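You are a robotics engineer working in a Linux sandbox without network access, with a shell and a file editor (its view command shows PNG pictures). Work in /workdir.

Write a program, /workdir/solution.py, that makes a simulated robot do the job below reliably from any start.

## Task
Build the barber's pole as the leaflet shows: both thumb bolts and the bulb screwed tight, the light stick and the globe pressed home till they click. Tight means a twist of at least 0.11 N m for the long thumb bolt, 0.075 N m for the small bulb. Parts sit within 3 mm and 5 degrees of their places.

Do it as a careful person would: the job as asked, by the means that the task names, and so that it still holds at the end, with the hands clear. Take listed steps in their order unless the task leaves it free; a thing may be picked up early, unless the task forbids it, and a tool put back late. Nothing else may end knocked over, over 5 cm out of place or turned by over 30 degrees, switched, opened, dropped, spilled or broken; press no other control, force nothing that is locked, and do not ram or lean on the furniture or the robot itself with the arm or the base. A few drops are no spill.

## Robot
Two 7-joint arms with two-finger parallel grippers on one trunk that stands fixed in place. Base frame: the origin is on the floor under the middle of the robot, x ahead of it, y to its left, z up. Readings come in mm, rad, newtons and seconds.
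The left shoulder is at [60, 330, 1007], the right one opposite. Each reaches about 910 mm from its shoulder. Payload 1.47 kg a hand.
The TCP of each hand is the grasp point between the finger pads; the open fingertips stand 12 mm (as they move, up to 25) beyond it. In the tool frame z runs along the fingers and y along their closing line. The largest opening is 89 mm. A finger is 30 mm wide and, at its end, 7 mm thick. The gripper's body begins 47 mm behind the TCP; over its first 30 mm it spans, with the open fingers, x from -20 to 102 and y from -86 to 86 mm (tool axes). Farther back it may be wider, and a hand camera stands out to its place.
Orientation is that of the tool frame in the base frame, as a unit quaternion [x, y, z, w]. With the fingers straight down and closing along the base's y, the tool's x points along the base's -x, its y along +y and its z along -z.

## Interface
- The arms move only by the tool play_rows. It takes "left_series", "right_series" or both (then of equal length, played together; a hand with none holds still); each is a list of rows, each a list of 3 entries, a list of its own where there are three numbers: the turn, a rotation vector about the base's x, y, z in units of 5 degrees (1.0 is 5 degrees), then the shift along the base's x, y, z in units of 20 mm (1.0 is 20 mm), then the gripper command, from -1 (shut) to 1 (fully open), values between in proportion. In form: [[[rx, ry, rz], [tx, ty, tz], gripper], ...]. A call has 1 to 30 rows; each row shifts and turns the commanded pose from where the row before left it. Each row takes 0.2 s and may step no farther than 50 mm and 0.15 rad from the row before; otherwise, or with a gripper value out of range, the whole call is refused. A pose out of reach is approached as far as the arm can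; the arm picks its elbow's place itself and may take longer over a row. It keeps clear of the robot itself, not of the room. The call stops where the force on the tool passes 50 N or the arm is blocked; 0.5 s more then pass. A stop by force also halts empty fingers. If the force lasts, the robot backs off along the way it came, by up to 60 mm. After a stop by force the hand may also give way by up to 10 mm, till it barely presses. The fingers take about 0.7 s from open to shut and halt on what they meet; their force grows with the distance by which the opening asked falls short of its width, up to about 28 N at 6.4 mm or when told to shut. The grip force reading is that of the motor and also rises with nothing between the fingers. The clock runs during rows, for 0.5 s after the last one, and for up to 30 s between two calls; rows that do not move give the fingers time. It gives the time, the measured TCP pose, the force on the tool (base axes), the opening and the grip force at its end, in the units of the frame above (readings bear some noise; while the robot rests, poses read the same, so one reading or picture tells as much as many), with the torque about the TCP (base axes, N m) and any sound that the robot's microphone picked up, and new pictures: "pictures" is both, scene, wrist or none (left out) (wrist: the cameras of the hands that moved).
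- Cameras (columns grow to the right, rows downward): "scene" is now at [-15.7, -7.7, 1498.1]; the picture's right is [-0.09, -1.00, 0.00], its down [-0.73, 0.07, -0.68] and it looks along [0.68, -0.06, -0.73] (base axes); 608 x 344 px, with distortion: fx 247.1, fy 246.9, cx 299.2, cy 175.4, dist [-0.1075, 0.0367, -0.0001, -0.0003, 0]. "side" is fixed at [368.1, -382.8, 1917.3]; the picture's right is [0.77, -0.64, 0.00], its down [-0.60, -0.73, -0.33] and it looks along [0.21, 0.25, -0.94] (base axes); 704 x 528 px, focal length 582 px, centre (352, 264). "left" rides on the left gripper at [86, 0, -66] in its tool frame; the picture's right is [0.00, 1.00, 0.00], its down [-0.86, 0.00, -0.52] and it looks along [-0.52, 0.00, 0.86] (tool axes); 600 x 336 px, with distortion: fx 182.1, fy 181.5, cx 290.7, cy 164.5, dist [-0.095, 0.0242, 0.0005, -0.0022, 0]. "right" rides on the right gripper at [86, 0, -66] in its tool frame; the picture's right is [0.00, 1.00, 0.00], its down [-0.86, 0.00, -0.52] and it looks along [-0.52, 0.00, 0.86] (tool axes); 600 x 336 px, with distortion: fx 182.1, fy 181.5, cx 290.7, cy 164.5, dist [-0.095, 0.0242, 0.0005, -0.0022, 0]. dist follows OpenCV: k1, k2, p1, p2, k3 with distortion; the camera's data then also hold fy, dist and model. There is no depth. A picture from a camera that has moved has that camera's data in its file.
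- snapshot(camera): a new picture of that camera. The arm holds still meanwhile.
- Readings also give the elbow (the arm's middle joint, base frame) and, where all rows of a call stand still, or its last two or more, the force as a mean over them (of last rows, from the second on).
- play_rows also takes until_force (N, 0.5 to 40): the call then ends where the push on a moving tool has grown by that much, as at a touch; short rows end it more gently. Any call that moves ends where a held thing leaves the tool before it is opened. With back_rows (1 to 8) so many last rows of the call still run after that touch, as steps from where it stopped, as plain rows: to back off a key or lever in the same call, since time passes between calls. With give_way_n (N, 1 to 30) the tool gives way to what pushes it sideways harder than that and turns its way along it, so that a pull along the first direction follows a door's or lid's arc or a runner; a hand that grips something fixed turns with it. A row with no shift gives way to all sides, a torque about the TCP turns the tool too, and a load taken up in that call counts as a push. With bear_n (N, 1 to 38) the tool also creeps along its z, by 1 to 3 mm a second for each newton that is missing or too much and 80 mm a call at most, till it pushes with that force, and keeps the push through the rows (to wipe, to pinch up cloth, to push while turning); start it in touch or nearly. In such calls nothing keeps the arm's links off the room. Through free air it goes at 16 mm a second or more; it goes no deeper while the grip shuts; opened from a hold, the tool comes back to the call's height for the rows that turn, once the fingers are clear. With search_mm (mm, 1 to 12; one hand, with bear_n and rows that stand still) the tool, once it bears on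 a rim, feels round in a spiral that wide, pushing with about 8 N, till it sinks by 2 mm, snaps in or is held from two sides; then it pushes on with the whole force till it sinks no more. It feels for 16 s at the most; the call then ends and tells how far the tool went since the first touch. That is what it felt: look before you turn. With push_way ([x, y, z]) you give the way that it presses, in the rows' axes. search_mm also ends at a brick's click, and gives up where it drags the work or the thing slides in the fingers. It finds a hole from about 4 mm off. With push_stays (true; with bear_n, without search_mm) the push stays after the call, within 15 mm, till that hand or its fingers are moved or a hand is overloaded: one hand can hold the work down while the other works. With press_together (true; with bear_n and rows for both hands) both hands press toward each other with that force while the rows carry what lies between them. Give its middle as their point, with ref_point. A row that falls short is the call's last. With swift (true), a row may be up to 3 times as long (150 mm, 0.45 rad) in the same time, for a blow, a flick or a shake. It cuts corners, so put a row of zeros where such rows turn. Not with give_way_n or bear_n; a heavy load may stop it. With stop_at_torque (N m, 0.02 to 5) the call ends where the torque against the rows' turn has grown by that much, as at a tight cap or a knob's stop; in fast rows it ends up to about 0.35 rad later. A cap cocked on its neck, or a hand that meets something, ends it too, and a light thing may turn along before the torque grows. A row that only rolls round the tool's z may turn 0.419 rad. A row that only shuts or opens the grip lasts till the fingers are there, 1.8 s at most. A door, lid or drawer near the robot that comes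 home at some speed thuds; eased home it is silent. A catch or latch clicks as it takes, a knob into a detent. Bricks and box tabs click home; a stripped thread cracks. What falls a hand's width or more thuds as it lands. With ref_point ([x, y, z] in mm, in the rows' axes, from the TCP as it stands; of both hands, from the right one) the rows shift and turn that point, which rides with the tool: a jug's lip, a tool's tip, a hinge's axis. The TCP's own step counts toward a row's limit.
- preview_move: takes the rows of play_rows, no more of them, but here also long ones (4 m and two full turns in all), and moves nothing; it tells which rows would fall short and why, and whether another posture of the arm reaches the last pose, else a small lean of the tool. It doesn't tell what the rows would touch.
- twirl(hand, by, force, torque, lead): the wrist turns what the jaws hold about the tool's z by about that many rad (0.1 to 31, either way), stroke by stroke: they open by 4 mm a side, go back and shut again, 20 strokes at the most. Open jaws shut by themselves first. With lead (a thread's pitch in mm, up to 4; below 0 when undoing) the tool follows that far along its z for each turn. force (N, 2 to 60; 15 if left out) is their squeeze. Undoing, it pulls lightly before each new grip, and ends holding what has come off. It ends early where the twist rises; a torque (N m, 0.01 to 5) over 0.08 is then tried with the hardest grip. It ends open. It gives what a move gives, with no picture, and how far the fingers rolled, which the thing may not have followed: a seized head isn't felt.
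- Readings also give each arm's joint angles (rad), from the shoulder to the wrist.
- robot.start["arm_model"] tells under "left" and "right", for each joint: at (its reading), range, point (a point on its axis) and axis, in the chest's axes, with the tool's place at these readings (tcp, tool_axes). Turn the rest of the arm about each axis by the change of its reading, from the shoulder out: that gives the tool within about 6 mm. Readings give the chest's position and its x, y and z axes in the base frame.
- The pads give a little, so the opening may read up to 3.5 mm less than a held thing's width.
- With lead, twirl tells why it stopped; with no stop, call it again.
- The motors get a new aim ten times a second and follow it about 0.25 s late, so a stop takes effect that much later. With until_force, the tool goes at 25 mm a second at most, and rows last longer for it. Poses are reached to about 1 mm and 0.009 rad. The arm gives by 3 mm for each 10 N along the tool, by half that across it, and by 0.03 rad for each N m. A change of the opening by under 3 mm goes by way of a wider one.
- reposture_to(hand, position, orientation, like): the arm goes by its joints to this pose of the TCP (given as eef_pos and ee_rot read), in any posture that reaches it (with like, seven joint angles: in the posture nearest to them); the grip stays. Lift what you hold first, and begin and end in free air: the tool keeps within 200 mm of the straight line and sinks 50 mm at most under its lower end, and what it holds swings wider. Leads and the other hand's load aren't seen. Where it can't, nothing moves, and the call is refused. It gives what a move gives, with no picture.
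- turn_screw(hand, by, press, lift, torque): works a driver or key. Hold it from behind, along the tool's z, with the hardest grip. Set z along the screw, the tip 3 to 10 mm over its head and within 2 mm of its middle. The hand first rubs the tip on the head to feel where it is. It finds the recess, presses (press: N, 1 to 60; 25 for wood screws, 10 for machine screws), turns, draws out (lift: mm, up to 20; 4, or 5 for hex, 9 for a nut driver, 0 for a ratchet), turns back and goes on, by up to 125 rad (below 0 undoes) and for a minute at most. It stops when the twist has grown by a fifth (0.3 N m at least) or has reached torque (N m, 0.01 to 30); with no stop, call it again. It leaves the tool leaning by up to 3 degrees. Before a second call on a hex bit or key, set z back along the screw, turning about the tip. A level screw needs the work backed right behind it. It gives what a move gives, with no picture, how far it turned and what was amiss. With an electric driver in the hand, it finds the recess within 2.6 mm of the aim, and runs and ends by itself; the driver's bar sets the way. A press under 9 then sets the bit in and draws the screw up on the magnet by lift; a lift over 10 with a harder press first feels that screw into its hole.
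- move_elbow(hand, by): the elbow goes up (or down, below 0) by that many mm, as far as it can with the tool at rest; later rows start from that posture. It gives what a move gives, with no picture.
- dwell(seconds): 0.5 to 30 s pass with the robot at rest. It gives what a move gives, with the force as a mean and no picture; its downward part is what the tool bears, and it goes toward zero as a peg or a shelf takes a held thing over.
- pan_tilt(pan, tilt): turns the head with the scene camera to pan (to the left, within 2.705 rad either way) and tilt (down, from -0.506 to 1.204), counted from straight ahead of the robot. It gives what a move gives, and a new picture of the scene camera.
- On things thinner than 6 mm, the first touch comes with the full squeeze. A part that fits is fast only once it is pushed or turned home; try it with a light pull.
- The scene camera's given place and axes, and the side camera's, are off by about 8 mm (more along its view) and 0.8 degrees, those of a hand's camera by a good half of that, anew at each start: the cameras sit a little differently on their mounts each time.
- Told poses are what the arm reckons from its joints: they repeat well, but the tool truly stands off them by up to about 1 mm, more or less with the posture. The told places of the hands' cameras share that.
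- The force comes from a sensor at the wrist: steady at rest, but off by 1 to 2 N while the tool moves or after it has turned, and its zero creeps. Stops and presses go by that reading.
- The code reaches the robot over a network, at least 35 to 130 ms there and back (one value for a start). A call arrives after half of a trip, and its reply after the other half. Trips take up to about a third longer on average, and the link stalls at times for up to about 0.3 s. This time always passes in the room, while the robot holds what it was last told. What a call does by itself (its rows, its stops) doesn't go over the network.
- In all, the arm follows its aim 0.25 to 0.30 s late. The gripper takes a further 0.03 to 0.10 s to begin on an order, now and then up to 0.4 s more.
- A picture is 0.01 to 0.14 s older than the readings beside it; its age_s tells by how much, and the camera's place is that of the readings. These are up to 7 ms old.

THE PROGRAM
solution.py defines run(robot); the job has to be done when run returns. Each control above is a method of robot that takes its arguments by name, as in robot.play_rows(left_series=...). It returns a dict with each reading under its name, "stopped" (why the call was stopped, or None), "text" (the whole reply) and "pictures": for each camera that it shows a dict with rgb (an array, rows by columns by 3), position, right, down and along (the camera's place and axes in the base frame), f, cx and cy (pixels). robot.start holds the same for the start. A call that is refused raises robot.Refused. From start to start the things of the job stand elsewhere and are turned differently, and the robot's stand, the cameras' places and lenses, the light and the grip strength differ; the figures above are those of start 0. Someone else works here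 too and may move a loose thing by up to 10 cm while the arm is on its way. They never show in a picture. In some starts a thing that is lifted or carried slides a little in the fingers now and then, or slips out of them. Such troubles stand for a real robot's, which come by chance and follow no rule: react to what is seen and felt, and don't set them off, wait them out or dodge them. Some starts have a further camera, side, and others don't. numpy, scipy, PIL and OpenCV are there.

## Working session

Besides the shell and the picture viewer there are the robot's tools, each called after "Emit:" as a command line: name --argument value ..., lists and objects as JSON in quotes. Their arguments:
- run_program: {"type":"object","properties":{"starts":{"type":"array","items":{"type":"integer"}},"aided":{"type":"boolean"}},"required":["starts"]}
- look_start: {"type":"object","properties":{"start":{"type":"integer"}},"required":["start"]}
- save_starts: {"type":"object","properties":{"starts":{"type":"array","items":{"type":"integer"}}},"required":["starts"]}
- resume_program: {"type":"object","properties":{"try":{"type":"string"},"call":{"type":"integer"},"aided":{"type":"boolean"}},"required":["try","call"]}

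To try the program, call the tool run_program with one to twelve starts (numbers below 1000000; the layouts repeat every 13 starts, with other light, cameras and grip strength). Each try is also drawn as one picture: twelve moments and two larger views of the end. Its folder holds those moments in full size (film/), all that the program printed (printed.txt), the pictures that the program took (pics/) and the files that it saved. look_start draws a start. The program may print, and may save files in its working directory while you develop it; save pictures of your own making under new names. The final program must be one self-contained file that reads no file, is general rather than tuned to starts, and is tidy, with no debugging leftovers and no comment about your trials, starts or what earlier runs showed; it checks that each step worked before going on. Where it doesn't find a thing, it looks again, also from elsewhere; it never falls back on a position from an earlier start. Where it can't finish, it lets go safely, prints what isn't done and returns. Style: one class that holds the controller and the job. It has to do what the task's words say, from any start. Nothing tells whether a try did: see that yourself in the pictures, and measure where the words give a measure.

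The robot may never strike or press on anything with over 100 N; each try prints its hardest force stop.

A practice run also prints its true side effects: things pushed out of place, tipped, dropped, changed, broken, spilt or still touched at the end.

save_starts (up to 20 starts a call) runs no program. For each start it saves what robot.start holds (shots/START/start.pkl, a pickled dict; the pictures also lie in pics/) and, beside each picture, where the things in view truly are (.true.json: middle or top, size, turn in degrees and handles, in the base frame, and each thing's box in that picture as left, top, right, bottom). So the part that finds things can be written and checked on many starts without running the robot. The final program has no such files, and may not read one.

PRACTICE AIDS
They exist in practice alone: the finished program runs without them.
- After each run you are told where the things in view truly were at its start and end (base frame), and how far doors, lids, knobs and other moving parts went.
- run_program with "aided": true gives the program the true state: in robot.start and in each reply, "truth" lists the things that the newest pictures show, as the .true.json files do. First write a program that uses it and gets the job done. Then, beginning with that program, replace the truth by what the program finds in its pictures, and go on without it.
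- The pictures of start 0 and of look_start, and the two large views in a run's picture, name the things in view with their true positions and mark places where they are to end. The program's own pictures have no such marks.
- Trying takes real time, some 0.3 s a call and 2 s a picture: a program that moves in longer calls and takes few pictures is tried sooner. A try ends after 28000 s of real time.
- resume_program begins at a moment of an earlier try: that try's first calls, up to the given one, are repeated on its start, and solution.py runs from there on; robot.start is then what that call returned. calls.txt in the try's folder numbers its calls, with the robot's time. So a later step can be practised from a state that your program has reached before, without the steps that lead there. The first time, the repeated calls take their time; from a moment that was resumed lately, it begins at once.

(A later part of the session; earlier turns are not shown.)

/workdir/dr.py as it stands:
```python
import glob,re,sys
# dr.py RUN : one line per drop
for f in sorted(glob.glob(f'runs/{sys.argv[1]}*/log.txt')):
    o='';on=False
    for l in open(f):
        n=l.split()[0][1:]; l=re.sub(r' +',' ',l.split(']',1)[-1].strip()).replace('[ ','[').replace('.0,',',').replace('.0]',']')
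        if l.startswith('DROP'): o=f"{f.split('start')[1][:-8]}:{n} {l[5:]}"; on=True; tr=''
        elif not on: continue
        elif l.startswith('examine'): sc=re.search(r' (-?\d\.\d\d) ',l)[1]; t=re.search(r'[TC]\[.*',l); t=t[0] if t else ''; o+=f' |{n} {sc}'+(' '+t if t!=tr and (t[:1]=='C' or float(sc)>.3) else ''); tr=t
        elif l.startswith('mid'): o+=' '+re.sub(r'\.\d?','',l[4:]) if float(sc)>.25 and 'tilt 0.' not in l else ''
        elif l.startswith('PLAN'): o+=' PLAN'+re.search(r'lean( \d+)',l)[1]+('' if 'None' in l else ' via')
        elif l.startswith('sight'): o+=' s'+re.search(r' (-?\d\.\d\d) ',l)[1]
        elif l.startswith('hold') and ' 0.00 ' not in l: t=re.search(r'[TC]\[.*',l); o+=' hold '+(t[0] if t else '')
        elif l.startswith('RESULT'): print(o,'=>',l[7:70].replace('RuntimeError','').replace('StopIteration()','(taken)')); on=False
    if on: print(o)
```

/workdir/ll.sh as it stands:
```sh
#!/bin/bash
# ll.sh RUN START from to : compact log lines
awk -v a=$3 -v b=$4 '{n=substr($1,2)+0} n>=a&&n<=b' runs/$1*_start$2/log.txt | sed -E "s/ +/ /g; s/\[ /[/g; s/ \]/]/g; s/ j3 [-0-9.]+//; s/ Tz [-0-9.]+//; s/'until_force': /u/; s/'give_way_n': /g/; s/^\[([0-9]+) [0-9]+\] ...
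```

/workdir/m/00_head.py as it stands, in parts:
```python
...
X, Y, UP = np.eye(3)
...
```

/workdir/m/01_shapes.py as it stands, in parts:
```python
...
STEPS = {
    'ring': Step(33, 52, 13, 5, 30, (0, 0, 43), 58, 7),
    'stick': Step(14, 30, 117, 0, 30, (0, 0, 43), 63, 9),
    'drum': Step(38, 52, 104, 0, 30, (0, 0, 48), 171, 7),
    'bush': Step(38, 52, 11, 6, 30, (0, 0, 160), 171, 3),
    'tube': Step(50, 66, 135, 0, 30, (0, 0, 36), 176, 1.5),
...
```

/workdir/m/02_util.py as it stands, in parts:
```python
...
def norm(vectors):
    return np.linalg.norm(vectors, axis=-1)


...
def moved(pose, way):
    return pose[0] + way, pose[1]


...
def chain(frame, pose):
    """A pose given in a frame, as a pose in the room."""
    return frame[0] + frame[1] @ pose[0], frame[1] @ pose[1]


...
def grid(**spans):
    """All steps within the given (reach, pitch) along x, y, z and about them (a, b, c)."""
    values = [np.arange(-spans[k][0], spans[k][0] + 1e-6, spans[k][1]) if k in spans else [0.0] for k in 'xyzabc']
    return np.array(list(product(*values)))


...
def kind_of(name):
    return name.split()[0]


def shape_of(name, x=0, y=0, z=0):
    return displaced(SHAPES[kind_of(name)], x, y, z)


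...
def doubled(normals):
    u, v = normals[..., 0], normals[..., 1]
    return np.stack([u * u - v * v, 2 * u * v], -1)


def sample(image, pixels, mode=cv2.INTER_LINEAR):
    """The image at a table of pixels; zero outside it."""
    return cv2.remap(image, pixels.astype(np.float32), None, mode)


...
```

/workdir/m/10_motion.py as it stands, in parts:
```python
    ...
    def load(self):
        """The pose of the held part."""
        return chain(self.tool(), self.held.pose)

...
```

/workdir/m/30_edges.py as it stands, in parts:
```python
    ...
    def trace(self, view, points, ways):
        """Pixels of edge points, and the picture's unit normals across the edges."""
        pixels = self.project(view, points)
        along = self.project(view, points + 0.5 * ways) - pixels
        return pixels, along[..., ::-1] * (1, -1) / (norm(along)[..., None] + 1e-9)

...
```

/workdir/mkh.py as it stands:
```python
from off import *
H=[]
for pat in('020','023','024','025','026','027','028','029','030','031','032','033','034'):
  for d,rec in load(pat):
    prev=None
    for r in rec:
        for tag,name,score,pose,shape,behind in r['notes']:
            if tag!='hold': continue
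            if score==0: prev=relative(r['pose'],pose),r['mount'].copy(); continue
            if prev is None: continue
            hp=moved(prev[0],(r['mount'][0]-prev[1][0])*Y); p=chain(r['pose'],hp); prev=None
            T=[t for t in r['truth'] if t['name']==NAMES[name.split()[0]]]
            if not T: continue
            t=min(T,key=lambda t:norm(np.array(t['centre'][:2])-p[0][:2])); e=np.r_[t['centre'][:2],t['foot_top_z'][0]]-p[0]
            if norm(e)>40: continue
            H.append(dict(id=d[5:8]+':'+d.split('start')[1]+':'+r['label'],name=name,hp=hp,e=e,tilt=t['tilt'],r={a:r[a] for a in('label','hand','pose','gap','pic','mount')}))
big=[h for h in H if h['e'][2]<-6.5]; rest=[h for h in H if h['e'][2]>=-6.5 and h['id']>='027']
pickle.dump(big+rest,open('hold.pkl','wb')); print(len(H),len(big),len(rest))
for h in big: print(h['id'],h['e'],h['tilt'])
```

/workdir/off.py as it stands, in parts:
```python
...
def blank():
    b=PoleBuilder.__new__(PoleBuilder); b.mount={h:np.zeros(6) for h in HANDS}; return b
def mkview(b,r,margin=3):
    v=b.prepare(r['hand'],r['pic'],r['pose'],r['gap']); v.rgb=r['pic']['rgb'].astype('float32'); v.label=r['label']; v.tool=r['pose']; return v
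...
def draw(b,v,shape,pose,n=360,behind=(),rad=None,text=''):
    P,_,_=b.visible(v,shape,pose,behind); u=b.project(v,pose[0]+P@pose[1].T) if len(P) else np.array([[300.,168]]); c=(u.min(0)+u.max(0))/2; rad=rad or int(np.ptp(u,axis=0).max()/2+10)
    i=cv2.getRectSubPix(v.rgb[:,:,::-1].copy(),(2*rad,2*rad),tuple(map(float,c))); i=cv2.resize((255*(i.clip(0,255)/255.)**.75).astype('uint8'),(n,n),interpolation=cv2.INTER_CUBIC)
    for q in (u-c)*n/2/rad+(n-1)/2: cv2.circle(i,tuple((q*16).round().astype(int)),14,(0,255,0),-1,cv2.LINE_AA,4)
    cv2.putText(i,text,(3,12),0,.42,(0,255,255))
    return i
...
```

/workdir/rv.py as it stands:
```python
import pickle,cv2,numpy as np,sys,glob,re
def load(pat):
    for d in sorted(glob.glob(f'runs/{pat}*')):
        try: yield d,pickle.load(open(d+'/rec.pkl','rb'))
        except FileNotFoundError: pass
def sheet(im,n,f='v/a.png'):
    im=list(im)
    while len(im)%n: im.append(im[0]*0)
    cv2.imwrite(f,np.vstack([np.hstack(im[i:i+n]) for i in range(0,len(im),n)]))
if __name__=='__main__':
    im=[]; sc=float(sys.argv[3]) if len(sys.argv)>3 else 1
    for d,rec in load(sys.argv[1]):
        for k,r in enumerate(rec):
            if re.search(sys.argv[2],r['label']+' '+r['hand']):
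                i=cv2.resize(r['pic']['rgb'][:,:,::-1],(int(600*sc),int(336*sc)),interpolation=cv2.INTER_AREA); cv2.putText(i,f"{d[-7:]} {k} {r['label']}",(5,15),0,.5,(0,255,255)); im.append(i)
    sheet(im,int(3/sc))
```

```bash
cd /workdir; python dr.py 031 > o0; grep -c 'ok [a-z 0-9]* 2$' o0; grep -v 'ok [a-z 0-9]* 2$' o0 | cut -c1-560; grep '116.*\(crown\|bolt\)' o0
```

```text
24
113:743 plate 7 |760 0.46 T[-39. 41.7 0. ] y2 t0 |810 0.54 T[2.3 0.3 0. ] y2 t0 |827 0.18 |843 0.15 |859 0.20 |876 0.56 T[1.6 0.6 0.1] y2 t0 PLAN 60 s0.62 s0.59 hold T[1.7 -0.1 0.2] y2 t1 hold T[0.7 0.9 0.4] y2 t0 hold T[1. 0. 0.1] y2 t0 |1087 0.65 T[0.7 0.1 0.2] y10 t0 PLAN 60 s0.56 s0.56 |1112 0.66 T[0.6 -0.2 0.2] y10 t0 PLAN 60 s0.62 s0.63 hold T[0.4 -0.2 -0.2] y0 t0 => ok plate 4
116:1947 plate 5 |1964 0.47 C[643, -216, 742] y-129 t90 |2014 0.69 [643 -216 742] az 141 tilt 90 PLAN 90 s0.62 s0.52 hold T[-1.4 -0.5 -0.8] y181 t0 hold T[-0. -0.1 -0.6] y178 t0 hold T[0.2 0.1 -0.5] y178 t0 => plate ('the plate could not be fitted') 2
117:467 bolt 2 11 |483 0.09 C[610, -142, 747] y39 t87 |533 0.36 [609 -141 746] az 135 tilt 87 |549 0.36 [609 -141 746] az 135 tilt 87 |565 0.37 [608 -141 746] az 135 tilt 87 |582 0.04 |598 0.07 PLAN 75 s0.59 s0.55 hold T[9.3 2.6 1. ] y-56 t6 |647 0.25 |696 0.02 |729 0.06 |734 0.05 |784 0.05 => bolt 2 ('the bolt 2 is not to be seen') 2
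117:1041 plate 11 |1058 0.48 C[553, -244, 742] y-116 t90 |1108 0.62 [552 -244 741] az 154 tilt 90 PLAN 85 s0.63 s0.67 |1136 0.61 C[557, -240, 742] y-116 t90 [556 -240 741] az 155 tilt 90 PLAN 85 s0.67 s0.66 |1165 0.11 C[25, 610, 2] y-159 t90 |1214 0.15 |1231 0.52 => plate ('there is no way to take the plate') 3
118:113 ring 6 |130 0.03 |172 0.76 T[-0.2 -0.1 -0.8] y163 t0 PLAN 30 s0.74 s-0.06 |198 0.02 |240 0.76 T[0.1 -0.2 -0.8] y163 t0 PLAN 30 s0.73 s0.61 hold T[-0.6 -0.1 -0.7] y115 t5 => ok ring 3
118:1162 bulb 4 |1179 0.03 C[623, -114, 751] y-175 t90 |1229 0.40 [624 -115 751] az -86 tilt 90 PLAN 85 s0.45 s0.34 hold T[0.3 2.6 -0.3] y66 t0 => ok bulb 3
118:1331 globe 20 |1344 0.13 C[774, -211, 772] y57 t144 |1390 0.60 [774 -212 772] az -166 tilt 144 PLAN 140 via s0.56 s0.48 |1429 0.46 C[559, -185, 766] y-80 t82 [560 -186 766] az 3 tilt 81 PLAN 80 s0.62 s0.75 hold T[-0.8 1.4 -0.8] y85 t1 => ok globe 3
119:184 ring 11 |201 0.02 |243 0.75 T[0.5 -0.4 0.2] y100 t0 PLAN 30 s0.72 s0.57 hold T[-1. -1.1 0.2] y80 t1 => ok ring 3
120:116 ring 24 |133 0.02 |175 0.74 T[1.1 -0.5 1. ] y127 t0 PLAN 15 |197 0.75 T[0.7 -0.1 1. ] y127 t0 PLAN 20 s0.67 s0.67 |224 0.76 T[0.8 -0.2 1. ] y127 t0 PLAN 15 |246 0.75 T[1.2 -0.2 1. ] y127 t0 PLAN 20 s0.66 s0.67 |273 0.74 T[1. 0. 1.] y127 t0 PLAN 15 => ring ('too many ring') 6
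121:71 ring 12 |88 0.02 C[809, -224, 750] y-112 t180 |118 0.64 [810 -223 750 ] az -13 tilt 180 PLAN 160 via s0.55 s0.51 |156 0.38 C[405, -390, 758] y50 t103 PLAN 30 s0.32 s0.24 |182 0.38 [405 -388 757] az -44 tilt 104 PLAN 90 s0.63 s0.46 hold T[0.5 -2.7 -2.5] y130 t1 hold T[-10.8 5.1 11.5] y130 t1 |232 0.21 C[520, -439, 797] y43 t49 |250 0.00 |282 0.10 |282 0.00 |282 0.00 |282 0.00 |282 0.00 |322 0.28 [290 -472 776] az -38 tilt 104 |338 0.11 |350 0.06 PLAN 130 via s0.15 s0.06 |375 0.14 |393 0.00 |425 0.08 |425 0.00 |425 0.00 |425 0.00 |425 0.00 |465 0.12
116:471 crown 12 |488 0.05 |534 0.56 T[0.8 -0.3 -0.6] y224 t0 PLAN 30 s0.53 s0.52 hold T[1.4 -0.4 -0.2] y179 t0 => ok crown 2
116:599 bolt 2 9 |612 0.13 C[653, -242, 756] y-47 t94 |662 0.39 [652 -240 747] az -134 tilt 87 PLAN 55 s0.43 s0.46 hold T[-8.2 -1. -6.6] y214 t7 => ok bolt 2 2
```

```bash
cd /workdir && grep 'MOVED white globe' runs/031_start116/log.txt | head -3; grep -h HARD runs/031*/log.txt | head -3 | cut -c1-300; bash ll.sh 031 113 876 900 | cut -c1-125; echo; bash ll.sh 031 120 175 181 | cut -c1-125;  bash ll.sh 031 120 199 207 | cut -c1-125
```

```text
[599 1027]   MOVED white globe [ 545. -232.  772.] [ 538. -265.  773.] tilt 2 tcp [ 723.4 -204.   998.7]
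[600 1028]   MOVED white globe [ 538. -265.  773.] [ 301. -543.   90.] tilt 19 tcp [ 723.  -204.1 1039.2]
[601 1030]   MOVED white globe [ 301. -543.   90.] [ 139. -600.   32.] tilt 161 tcp [ 618.  -257.5 1038.5]
[1119 1902]    . r play  [ 544.1 -240.   769.3] F [-1.2  0.1  3.3] Tz -0.01 gap 0.0 22.1 j3 -0.003  HARD stopped in row 2 (right hand): the held thing left the tool; the commanded pose is now the measured one
[1149 1962]    . r repo  [ 567.  -237.7 1216.9] F [0.7 0.  1.1] Tz 0.04 gap 33.5 2.5 j3 0.201  HARD stopped (right hand): the held thing left the tool; the commanded pose is now the measured one
[545 897]    . r play  [ 610.  -352.2  901.4] F [-0.2  1.  -1. ] Tz -0.05 gap 0.0 23.0 j3 -0.016  HARD stopped in row 20 (right hand): the held thing left the tool; the commanded pose is now the measured one
876 examine plate 0.56 [622.4 -108.6 739.9] tilt [0 0] yaw 0.2 T[1.6 0.6 0.1] t0
876 mid [622.4 -108.6 756.9] az 0 tilt 0.0
876 PLAN plate right lean 60 take 0 put 0 0.1s None cant 0 w50
877 r [587.7 -123.5 1088.8] F [-0.1 0.4 -0.5] gap 88.4 0.0 
878  r repo [616.9 -107.8 1089.4] F [-0.9 -0.1 -0.2] gap 88.9 0.1 
879 r [617.8 -108.7 1089.2] F [-0.3 -0.2 -0.2] gap 65.5 0.1 
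880 r {u10} [617.1 -108.7 830.6] F [-0.1 0.1 0.1] gap 65.5 0.0 
881 sight plate 0.62 [622.6 -108 739.9] tilt [0 0] yaw 0.2 T[1.4 0 0.1] t0
882 r {u4} [618 -108.3 806] F [0.3 0.3 0] gap 65.5 0.0 
883 r {u4} [618.5 -108.1 776.9] F [-0.3 -0.1 0.2] gap 65.5 0.1 
884 sight plate 0.59 [622.7 -107.8 739.9] tilt [0 0] yaw 0.2 T[1.3 -0.2 0.1] t0
885 r [618.3 -108 776.8] F [-0.1 -0.2 0.1] gap 49.9 27.0 
886 hold plate 0.00 [622.8 -107.7 739.9] tilt [0 -0.4] yaw 0.2 T[1.2 -0.3 0.1] t0
887 r [586.9 9.5 842.5] F [-0.1 -0.1 0] gap 49.9 28.2 foot [-106.7 0.4 65.7] T[1.6 0.3 0.4] t0 
888 r {u10} [586.9 9.2 841.7] F [-0.2 0.1 -0.3] gap 49.9 27.9 foot [-106.7 -0.2 64.9] T[1.6 0.9 0.2] t1 
889 hold plate 0.56 [591.3 9.1 804.8] tilt [0 0.2] yaw 0.0 T[1.7 -0.1 0.2] t1
889 pole base 0.48 [698.1 9.6 739.9] tilt [0 0] yaw 0.1 T[1.9 0.4 0.1] t0
889 mouth base 0.00 [698.7 9.8 739.9] tilt [0 0] yaw -0.0 T[1.3 0.2 0.1] t0
890 r {u5} [649.5 9.6 841.1] F [0.3 0.1 -0.1] gap 49.9 28.2 foot [-44.3 -0.2 64.3] T[1.1 0.5 -0.2] t1 
891 r {u3} [649.7 9.8 834.4] F [0.1 0.1 -0.2] gap 49.9 27.9 foot [-44.1 0 57.6] T[0.9 0.3 0.5] t1 
892 r {u3} [648.5 9.6 830.2] F [-0.1 -0.2 0.3] gap 49.9 27.7 foot [-45.3 -0.2 53.4] T[1.1 0.5 -0.3] t1 
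893 r {u3} [649.1 9.9 824.1] F [0 -0.3 -0.2] gap 49.9 27.4 foot [-44.7 0.1 47.3] T[1.5 0.2 -0.2] t1 
894 r {u3} [649.3 9.9 820.2] F [0.3 0.5 0.4] gap 49.9 27.6 foot [-44.5 0.1 43.4] T[1.3 0.2 0.7] t1 STOP
895 r [649.4 9.7 823.4] F [0.1 0.3 -0.1] gap 49.9 27.8 foot [-44.4 -0.1 46.6] T[1.2 0.4 -0.5] t1 
896 r [650.3 9.7 823.1] F [0.2 0 0] gap 49.9 28.0 foot [-43.5 -0.1 46.3] T[1.3 0.4 -0.2] t1 
897 r {u3} [650.2 9.9 821.5] F [0.1 -0.1 0.6] gap 49.9 27.5 foot [-43.6 0.1 44.7] T[1.4 0.2 0.4] t1 STOP
898 r [650.2 9.8 823.5] F [-0.3 -0.1 -0.1] gap 49.9 28.0 foot [-43.6 0 46.7] T[1.4 0.3 0.4] t1 
899 r [647.8 10.8 824.5] F [-0.2 -0.2 -0.1] gap 49.9 27.7 foot [-46 1 47.7] T[1.8 0.3 0.4] t0 
900 r {u3} [648.7 10.1 820.9] F [2.2 0.3 0.6] gap 49.9 27.3 foot [-44.9 0.3 44.1] T[1.7 -0 -0] t1 STOP

175 examine ring 0.74 [618.9 71.5 739] tilt [0 0] yaw -5.6 T[1.1 -0.5 1] t0
175 mid [618.9 71.5 749] az 0 tilt 0.0
175 PLAN ring left lean 15 take 4 put 0 0.7s None cant 0 w33
176 l [586.6 85.9 1000.6] F [0 0.4 0.2] gap 88.7 0.0 
177  l repo [617.4 71.1 1001.9] F [0.6 -0.3 -0.2] gap 88.7 0.1 
178 l [617.4 70.9 1001.9] F [0.4 -0.1 -0.4] gap 60.0 0.0 
179 l {u10} [617.4 69 839] F [0.1 -0.4 0] gap 60.0 0.0 STOP
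180 l [617.9 68.6 859.2] F [0.2 0.2 0.1] gap 60.0 0.1 
181 l [617 68.3 1002.3] F [0.1 0 0.4] gap 60.0 0.1 
199  l repo [616.6 71.9 1001.2] F [-0.3 0.1 -0.1] gap 88.7 0.0 
200 l [616.6 71.8 1001.2] F [-0.2 0.2 0.1] gap 60.0 0.1 
201 l {u10} [616.6 71.5 828.4] F [0.2 0.1 0.1] gap 60.0 0.0 
202 sight ring 0.67 [619.6 71 739] tilt [0 0] yaw 0.8 T[0.4 0 1] t0
203 l [616.7 71.5 828.5] F [0 -0.2 0.2] gap 52.1 0.0 
204 l {u4} [617.5 72.6 815.6] F [0.4 0.3 0] gap 52.1 0.2 STOP
205 l {u4} [617.9 72.3 815] F [0.1 0.5 0.4] gap 52.1 0.2 STOP
206 l [616.9 72 815.2] F [0.2 0.1 0.3] gap 52.1 0.3 
207 sight ring 0.67 [619.7 70.8 739] tilt [0 0] yaw 0.8 T[0.3 0.2 1] t0
```

```bash
cd /workdir && python - <<'E'
from off import *
for r in pickle.load(open('runs/031_start116/rec.pkl','rb')):
    g=[t['centre'] for t in r['truth'] if t['name']=='white globe']
    if g and g!=globals().get('l'): print(r['label'],g,pl if 'pl' in globals() else ''); l=g
    if g: pl=r['label']
E
bash ll.sh 031 117 604 622 | cut -c1-150; echo;  bash ll.sh 031 117 1114 1121 | cut -c1-150; bash ll.sh 031 117 1143 1150 | cut -c1-150
```

```text
3  [[545.0, -232.0, 772.0]] 
604 bolt 2 [[139.0, -600.0, 32.0]] 598 bolt 2
604 sight bolt 2 0.59 [669.5 -205.9 742.6] tilt [-40.3 40.6] yaw 134.8 C[610.0, -142.0, 747.0] t87
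605 r {u4} [554.4 -89.7 797.9] F [0.3 0.2 0.1] gap 33.5 0.1 
606 r {u4} [554.1 -89.8 767.9] F [-0.2 0 0.8] gap 33.5 0.2 
607 sight bolt 2 0.55 [669.8 -206.1 742.6] tilt [-40.2 40.7] yaw 134.8 C[610.0, -142.0, 747.0] t87
608 r [554.2 -89.8 768.3] F [0.4 -0.3 2.3] gap 19.6 27.9 
609 hold bolt 2 0.00 [670.3 -207.4 742.6] tilt [-40.2 40.7] yaw 134.8 C[608.0, -144.0, 747.0] t88
610 r [554.1 -90 827.4] F [0.2 0.3 -0.4] gap 19.6 28.1 foot [-29.5 -117.1 62.1] C[608.0, -144.0, 806.0] t88 
611 r [553.9 -89.6 1203.9] F [0.3 0.4 -0.6] gap 19.2 27.7 foot [-29.5 -116.4 438.3] C[608.0, -143.0, 1178.0] t84 
612 REFUSED reposture_to it found no way there; nothing moved
612  r repo [553.9 -89.6 1203.9] F [0.3 0.4 -0.6] gap 19.2 27.7 foot [-29.5 -116.4 438.3] C[608.0, -143.0, 1178.0] t84 
613  r repo [573.7 -107.5 1204.6] F [0 0.6 -0.1] gap 19.2 28.2 foot [-91.4 -179.5 448.4] C[597.0, -182.0, 1185.0] t87 
614  r repo [593.4 -124.7 1204.5] F [0.4 0.2 -0.3] gap 19.2 28.0 foot [-113.2 -185.2 394] C[605.0, -194.0, 1162.0] t65 
615  r repo [613.8 -142.9 1204.4] F [0 0.3 -0.3] gap 19.2 28.4 foot [-77.3 -146.5 326.9] C[634.0, -184.0, 1137.0] t35 
616  r repo [633 -160.6 1204.6] F [0.3 0 -0.4] gap 19.2 28.0 foot [-50.1 -64.6 298.6] T[7.6 2.1 1.8] t6 
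617 r {u10} [632.8 -159.1 1121.3] F [0 0.1 -0.6] gap 19.2 27.7 foot [-50.3 -61.6 215.4] T[7.8 1.1 1] t6 
618 hold bolt 2 0.37 [647.7 -152.6 955] tilt [0.2 -0.2] yaw 20.8 T[9.3 2.6 1] t6
618 pole base 0.34 [699.2 -89.8 739.6] tilt [0 0] yaw 0.3 
618 mouth base 0.00 [699.3 -89.9 739.6] tilt [0 0] yaw 0.3 
619 r {u5} [684.8 -141.3 1121.3] F [-0.2 0 -0.9] gap 19.2 27.8 foot [0.3 -45.1 215.4] T[8.3 2.9 1] t6 
620 r {u3} [683.5 -140.8 1114.3] F [0 0.1 -0.5] gap 19.2 28.1 foot [-1 -44.5 208.4] T[8.6 2.3 1] t6 
621 r {u3} [683.7 -140.8 1110.2] F [0.2 0 -0.7] gap 19.2 28.0 foot [-1.1 -44.6 204.3] T[8.7 2.3 1.1] t6 
622 r {u3} [684 -141 1105.2] F [0.2 0.2 -0.9] gap 19.2 27.5 foot [-0.3 -46.2 199.3] T[8.9 2.9 1.1] t6 

1114 r {u4} [541.7 -241.5 790.9] F [0.1 -0.1 0.1] gap 65.7 0.1 
1115 r {u4} [541.7 -240.6 761.4] F [0.1 -0.5 -0.3] gap 65.7 0.1 
1116 sight plate 0.67 [567.9 -253.8 741.7] tilt [-51.7 24.8] yaw 154.0 C[553.0, -244.0, 742.0] t90
1117 r [543.2 -240.7 765.1] F [-0.6 -0.9 5.2] gap 50.1 28.2 
1118 hold plate 0.00 [568.4 -252.8 741.7] tilt [-51.5 25.1] yaw 154.2 C[554.0, -246.0, 742.0] t90
1119 MOVED name plate [554 -246 742] [557 -240 742] tilt 90 tcp [544.1 -240 769.3]
1119 r [544.1 -240 769.3] F [-1.2 0.1 3.3] gap 0.0 22.1 HARD stopped in row 2 (right hand): the held thing left the tool; the commanded pose is now th
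1120 r [544.7 -240.2 1087.1] F [0 -0.1 -0.3] gap 0.0 22.3 
1121  r repo [471.8 -139.7 1088.9] F [-0.2 0.2 0] gap 0.0 23.1 
1143 r {u4} [546.3 -237.1 761.6] F [0.1 0.1 0] gap 65.7 0.1 
1144 sight plate 0.66 [572 -249.7 741.7] tilt [-51.6 25] yaw 154.8 C[557.0, -240.0, 742.0] t90
1145 r [547.6 -236.6 765] F [-0.4 -0.3 4.9] gap 50.1 27.8 
1146 hold plate 0.00 [572.5 -248.7 741.7] tilt [-51.5 25.1] yaw 154.1 C[558.0, -242.0, 742.0] t91
1147 r [545.8 -236.7 821.4] F [0.1 -0.1 -0.1] gap 50.1 28.1 foot [-122.2 -164 58.3] C[555.0, -242.0, 799.0] t90 
1148 r [546.4 -236.7 1124.5] F [0.2 0.1 -0.7] gap 50.1 27.6 foot [-121.6 -164 361.4] C[556.0, -242.0, 1102.0] t90 
1149 MOVED name plate [556 -242 1102] [445 118 720] tilt 29 tcp [567 -237.7 1216.9]
1149 HEARD thud
1149  r repo [567 -237.7 1216.9] F [0.7 0 1.1] gap 33.5 2.5 HARD stopped (right hand): the held thing left the tool; the commanded pose is now the mea
1150 MOVED name plate [445 118 720] [25 610 2] tilt 90 tcp [474.9 -136.4 1088.5]
1150 HEARD thud
1150  r repo [474.9 -136.4 1088.5] F [0.1 0.2 0] gap 0.0 22.7 
```

```bash
cd /workdir && python mkh.py >/dev/null; cat > t30.py <<'E'
from off import *
import collections
H=pickle.load(open('hold.pkl','rb')); R=collections.defaultdict(list); im=[]
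for i,h in enumerate(H):
    n=kind_of(h['name'])
    if n not in('stick','pillar','bolt'): continue
    r=h['r']; b=blank(); b.hand=r['hand']; b.mount[b.hand]=r['mount']; p=chain(r['pose'],h['hp']); p=moved(p,h['e'][2]*UP); v=mkview(b,r)
    L=np.degrees(np.arccos(-r['pose'][1][2,2])); rad=shape_of(n)[0][5]; side=r['pose'][1][:,1]; fwd=np.cross(UP,side); hold=STEPS[h['name']].hold
    G=grid(x=(24,.5),y=(8,.5))[:,:2]; feet=p[0]+G@np.array([fwd,side]); top=p[0]+hold*p[1][:,2]; ways=(top-feet)/norm(top-feet)[:,None]
    Z=np.r_[np.arange(-60,0,4),np.arange(2,122,4)]
    P=feet[:,None,None]+Z[:,None]*ways[:,None,None]+np.array([-1,1])[:,None,None]*rad*side
    P=P.reshape(len(G),-1,3); px,nr=b.trace(v,P,ways[:,None]); S=(sample(v.grain,px)*doubled(nr)).sum(2).reshape(len(G),2,-1).mean(1)
    sc=(S.clip(0)*np.where(Z<0,-1,1)).mean(1)-.001*norm(G); k=sc.argmax(); true=np.array([fwd,side])@h['e']*(1 if norm(h['e'][:2])<2 or h['e'][2]<-9 else 2); d=G[k]-true
    R[n,L>50].append((*d,sc[k]))
    if L>50 or h['e'][2]<-9: print(h['id'],f'L{L:.0f} t{h["tilt"]}',true.round(1),G[k],round(sc[k],2)); im.append(draw(b,v,[('rod',0,0,0,1,rad,0)],(feet[k],p[1]),220,rad=40,text=f"{h['id']} {d[0]:.0f}"))
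for n,a in R.items(): a=np.array(a); print(n,len(a),*np.percentile(a,[5,25,50,75,95],axis=0).T.round(1))
sheet(im[:24],8)
E
python t30.py
```

```text
025:56:344 bolt 1 L15 t0 [-0.7  0.1] [-3.5  2.5] 0.41
027:82:166 stick L15 t1 [-9.1  2. ] [-13.   -3.5] 0.31
029:104:488 bolt 2 L30 t1 [-2.4  1.3] [0.5 2.5] 0.46
030:113:592 pillar 2 L20 t0 [ 1.6 -0.5] [-10.5  -5.5] 0.37
031:116:681 bolt 2 L55 t7 [-16.6  -3.3] [-16.5   1.5] 0.23
028:61:247 stick L85 t0 [0.6 0. ] [ 0.5 -1. ] 0.31
028:66:287 stick L85 t0 [ 0.3 -0.3] [ 1.5 -1. ] 0.36
028:66:729 pillar 1 L85 t0 [-0.2 -0.1] [-3.5  0.5] 0.46
028:66:1523 bolt 1 L80 t0 [ 0.1 -0.3] [14.  1.] 0.39
030:109:719 bolt 2 L80 t1 [-1.5 -0.9] [5. 0.] 0.3
030:111:214 stick L90 t0 [-0.5 -0.5] [11.5  5.5] 0.38
030:111:685 bolt 1 L70 t2 [ 8.8 -2.5] [ 8.5 -1. ] 0.4
030:111:797 bolt 2 L80 t0 [0.7 0.5] [1.5 1. ] 0.41
030:114:1142 bolt 2 L70 t1 [-0.8  0.5] [1.5 0. ] 0.31
030:115:709 bolt 2 L60 t1 [0.9 1. ] [8.  5.5] 0.2
031:117:618 bolt 2 L75 t6 [16.   1.5] [9.5 2. ] 0.29
031:118:630 pillar 1 L75 t0 [-0.3 -0.9] [-15.5   4. ] 0.29
('bolt', np.False_) 46 [-8.7 -5.3 -1.9  0.7  2.7] [-1.1  0.1  0.7  1.2  2.6] [0.3 0.4 0.4 0.5 0.5]
('stick', np.False_) 29 [-5.  -0.8  0.4  1.4  5.4] [-7.5 -5.9 -4.2 -0.8  2.1] [0.3 0.4 0.4 0.4 0.4]
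('pillar', np.False_) 61 [-23.6 -11.1   0.8   3.5   7.3] [-4.6 -0.9  0.8  4.4  7.4] [0.3 0.3 0.4 0.4 0.4]
('bolt', np.True_) 8 [-4.3  0.   1.5  6.6 11.5] [-0.2  0.5  1.1  2.2  4.7] [0.2 0.3 0.3 0.4 0.4]
('stick', np.True_) 3 [ 0.1  0.6  1.2  6.6 10.9] [-1.  -0.9 -0.7  2.6  5.3] [0.3 0.3 0.4 0.4 0.4]
('pillar', np.True_) 2 [-14.6 -12.2  -9.3  -6.3  -3.9] [0.9 1.7 2.8 3.9 4.7] [0.3 0.3 0.4 0.4 0.4]
```

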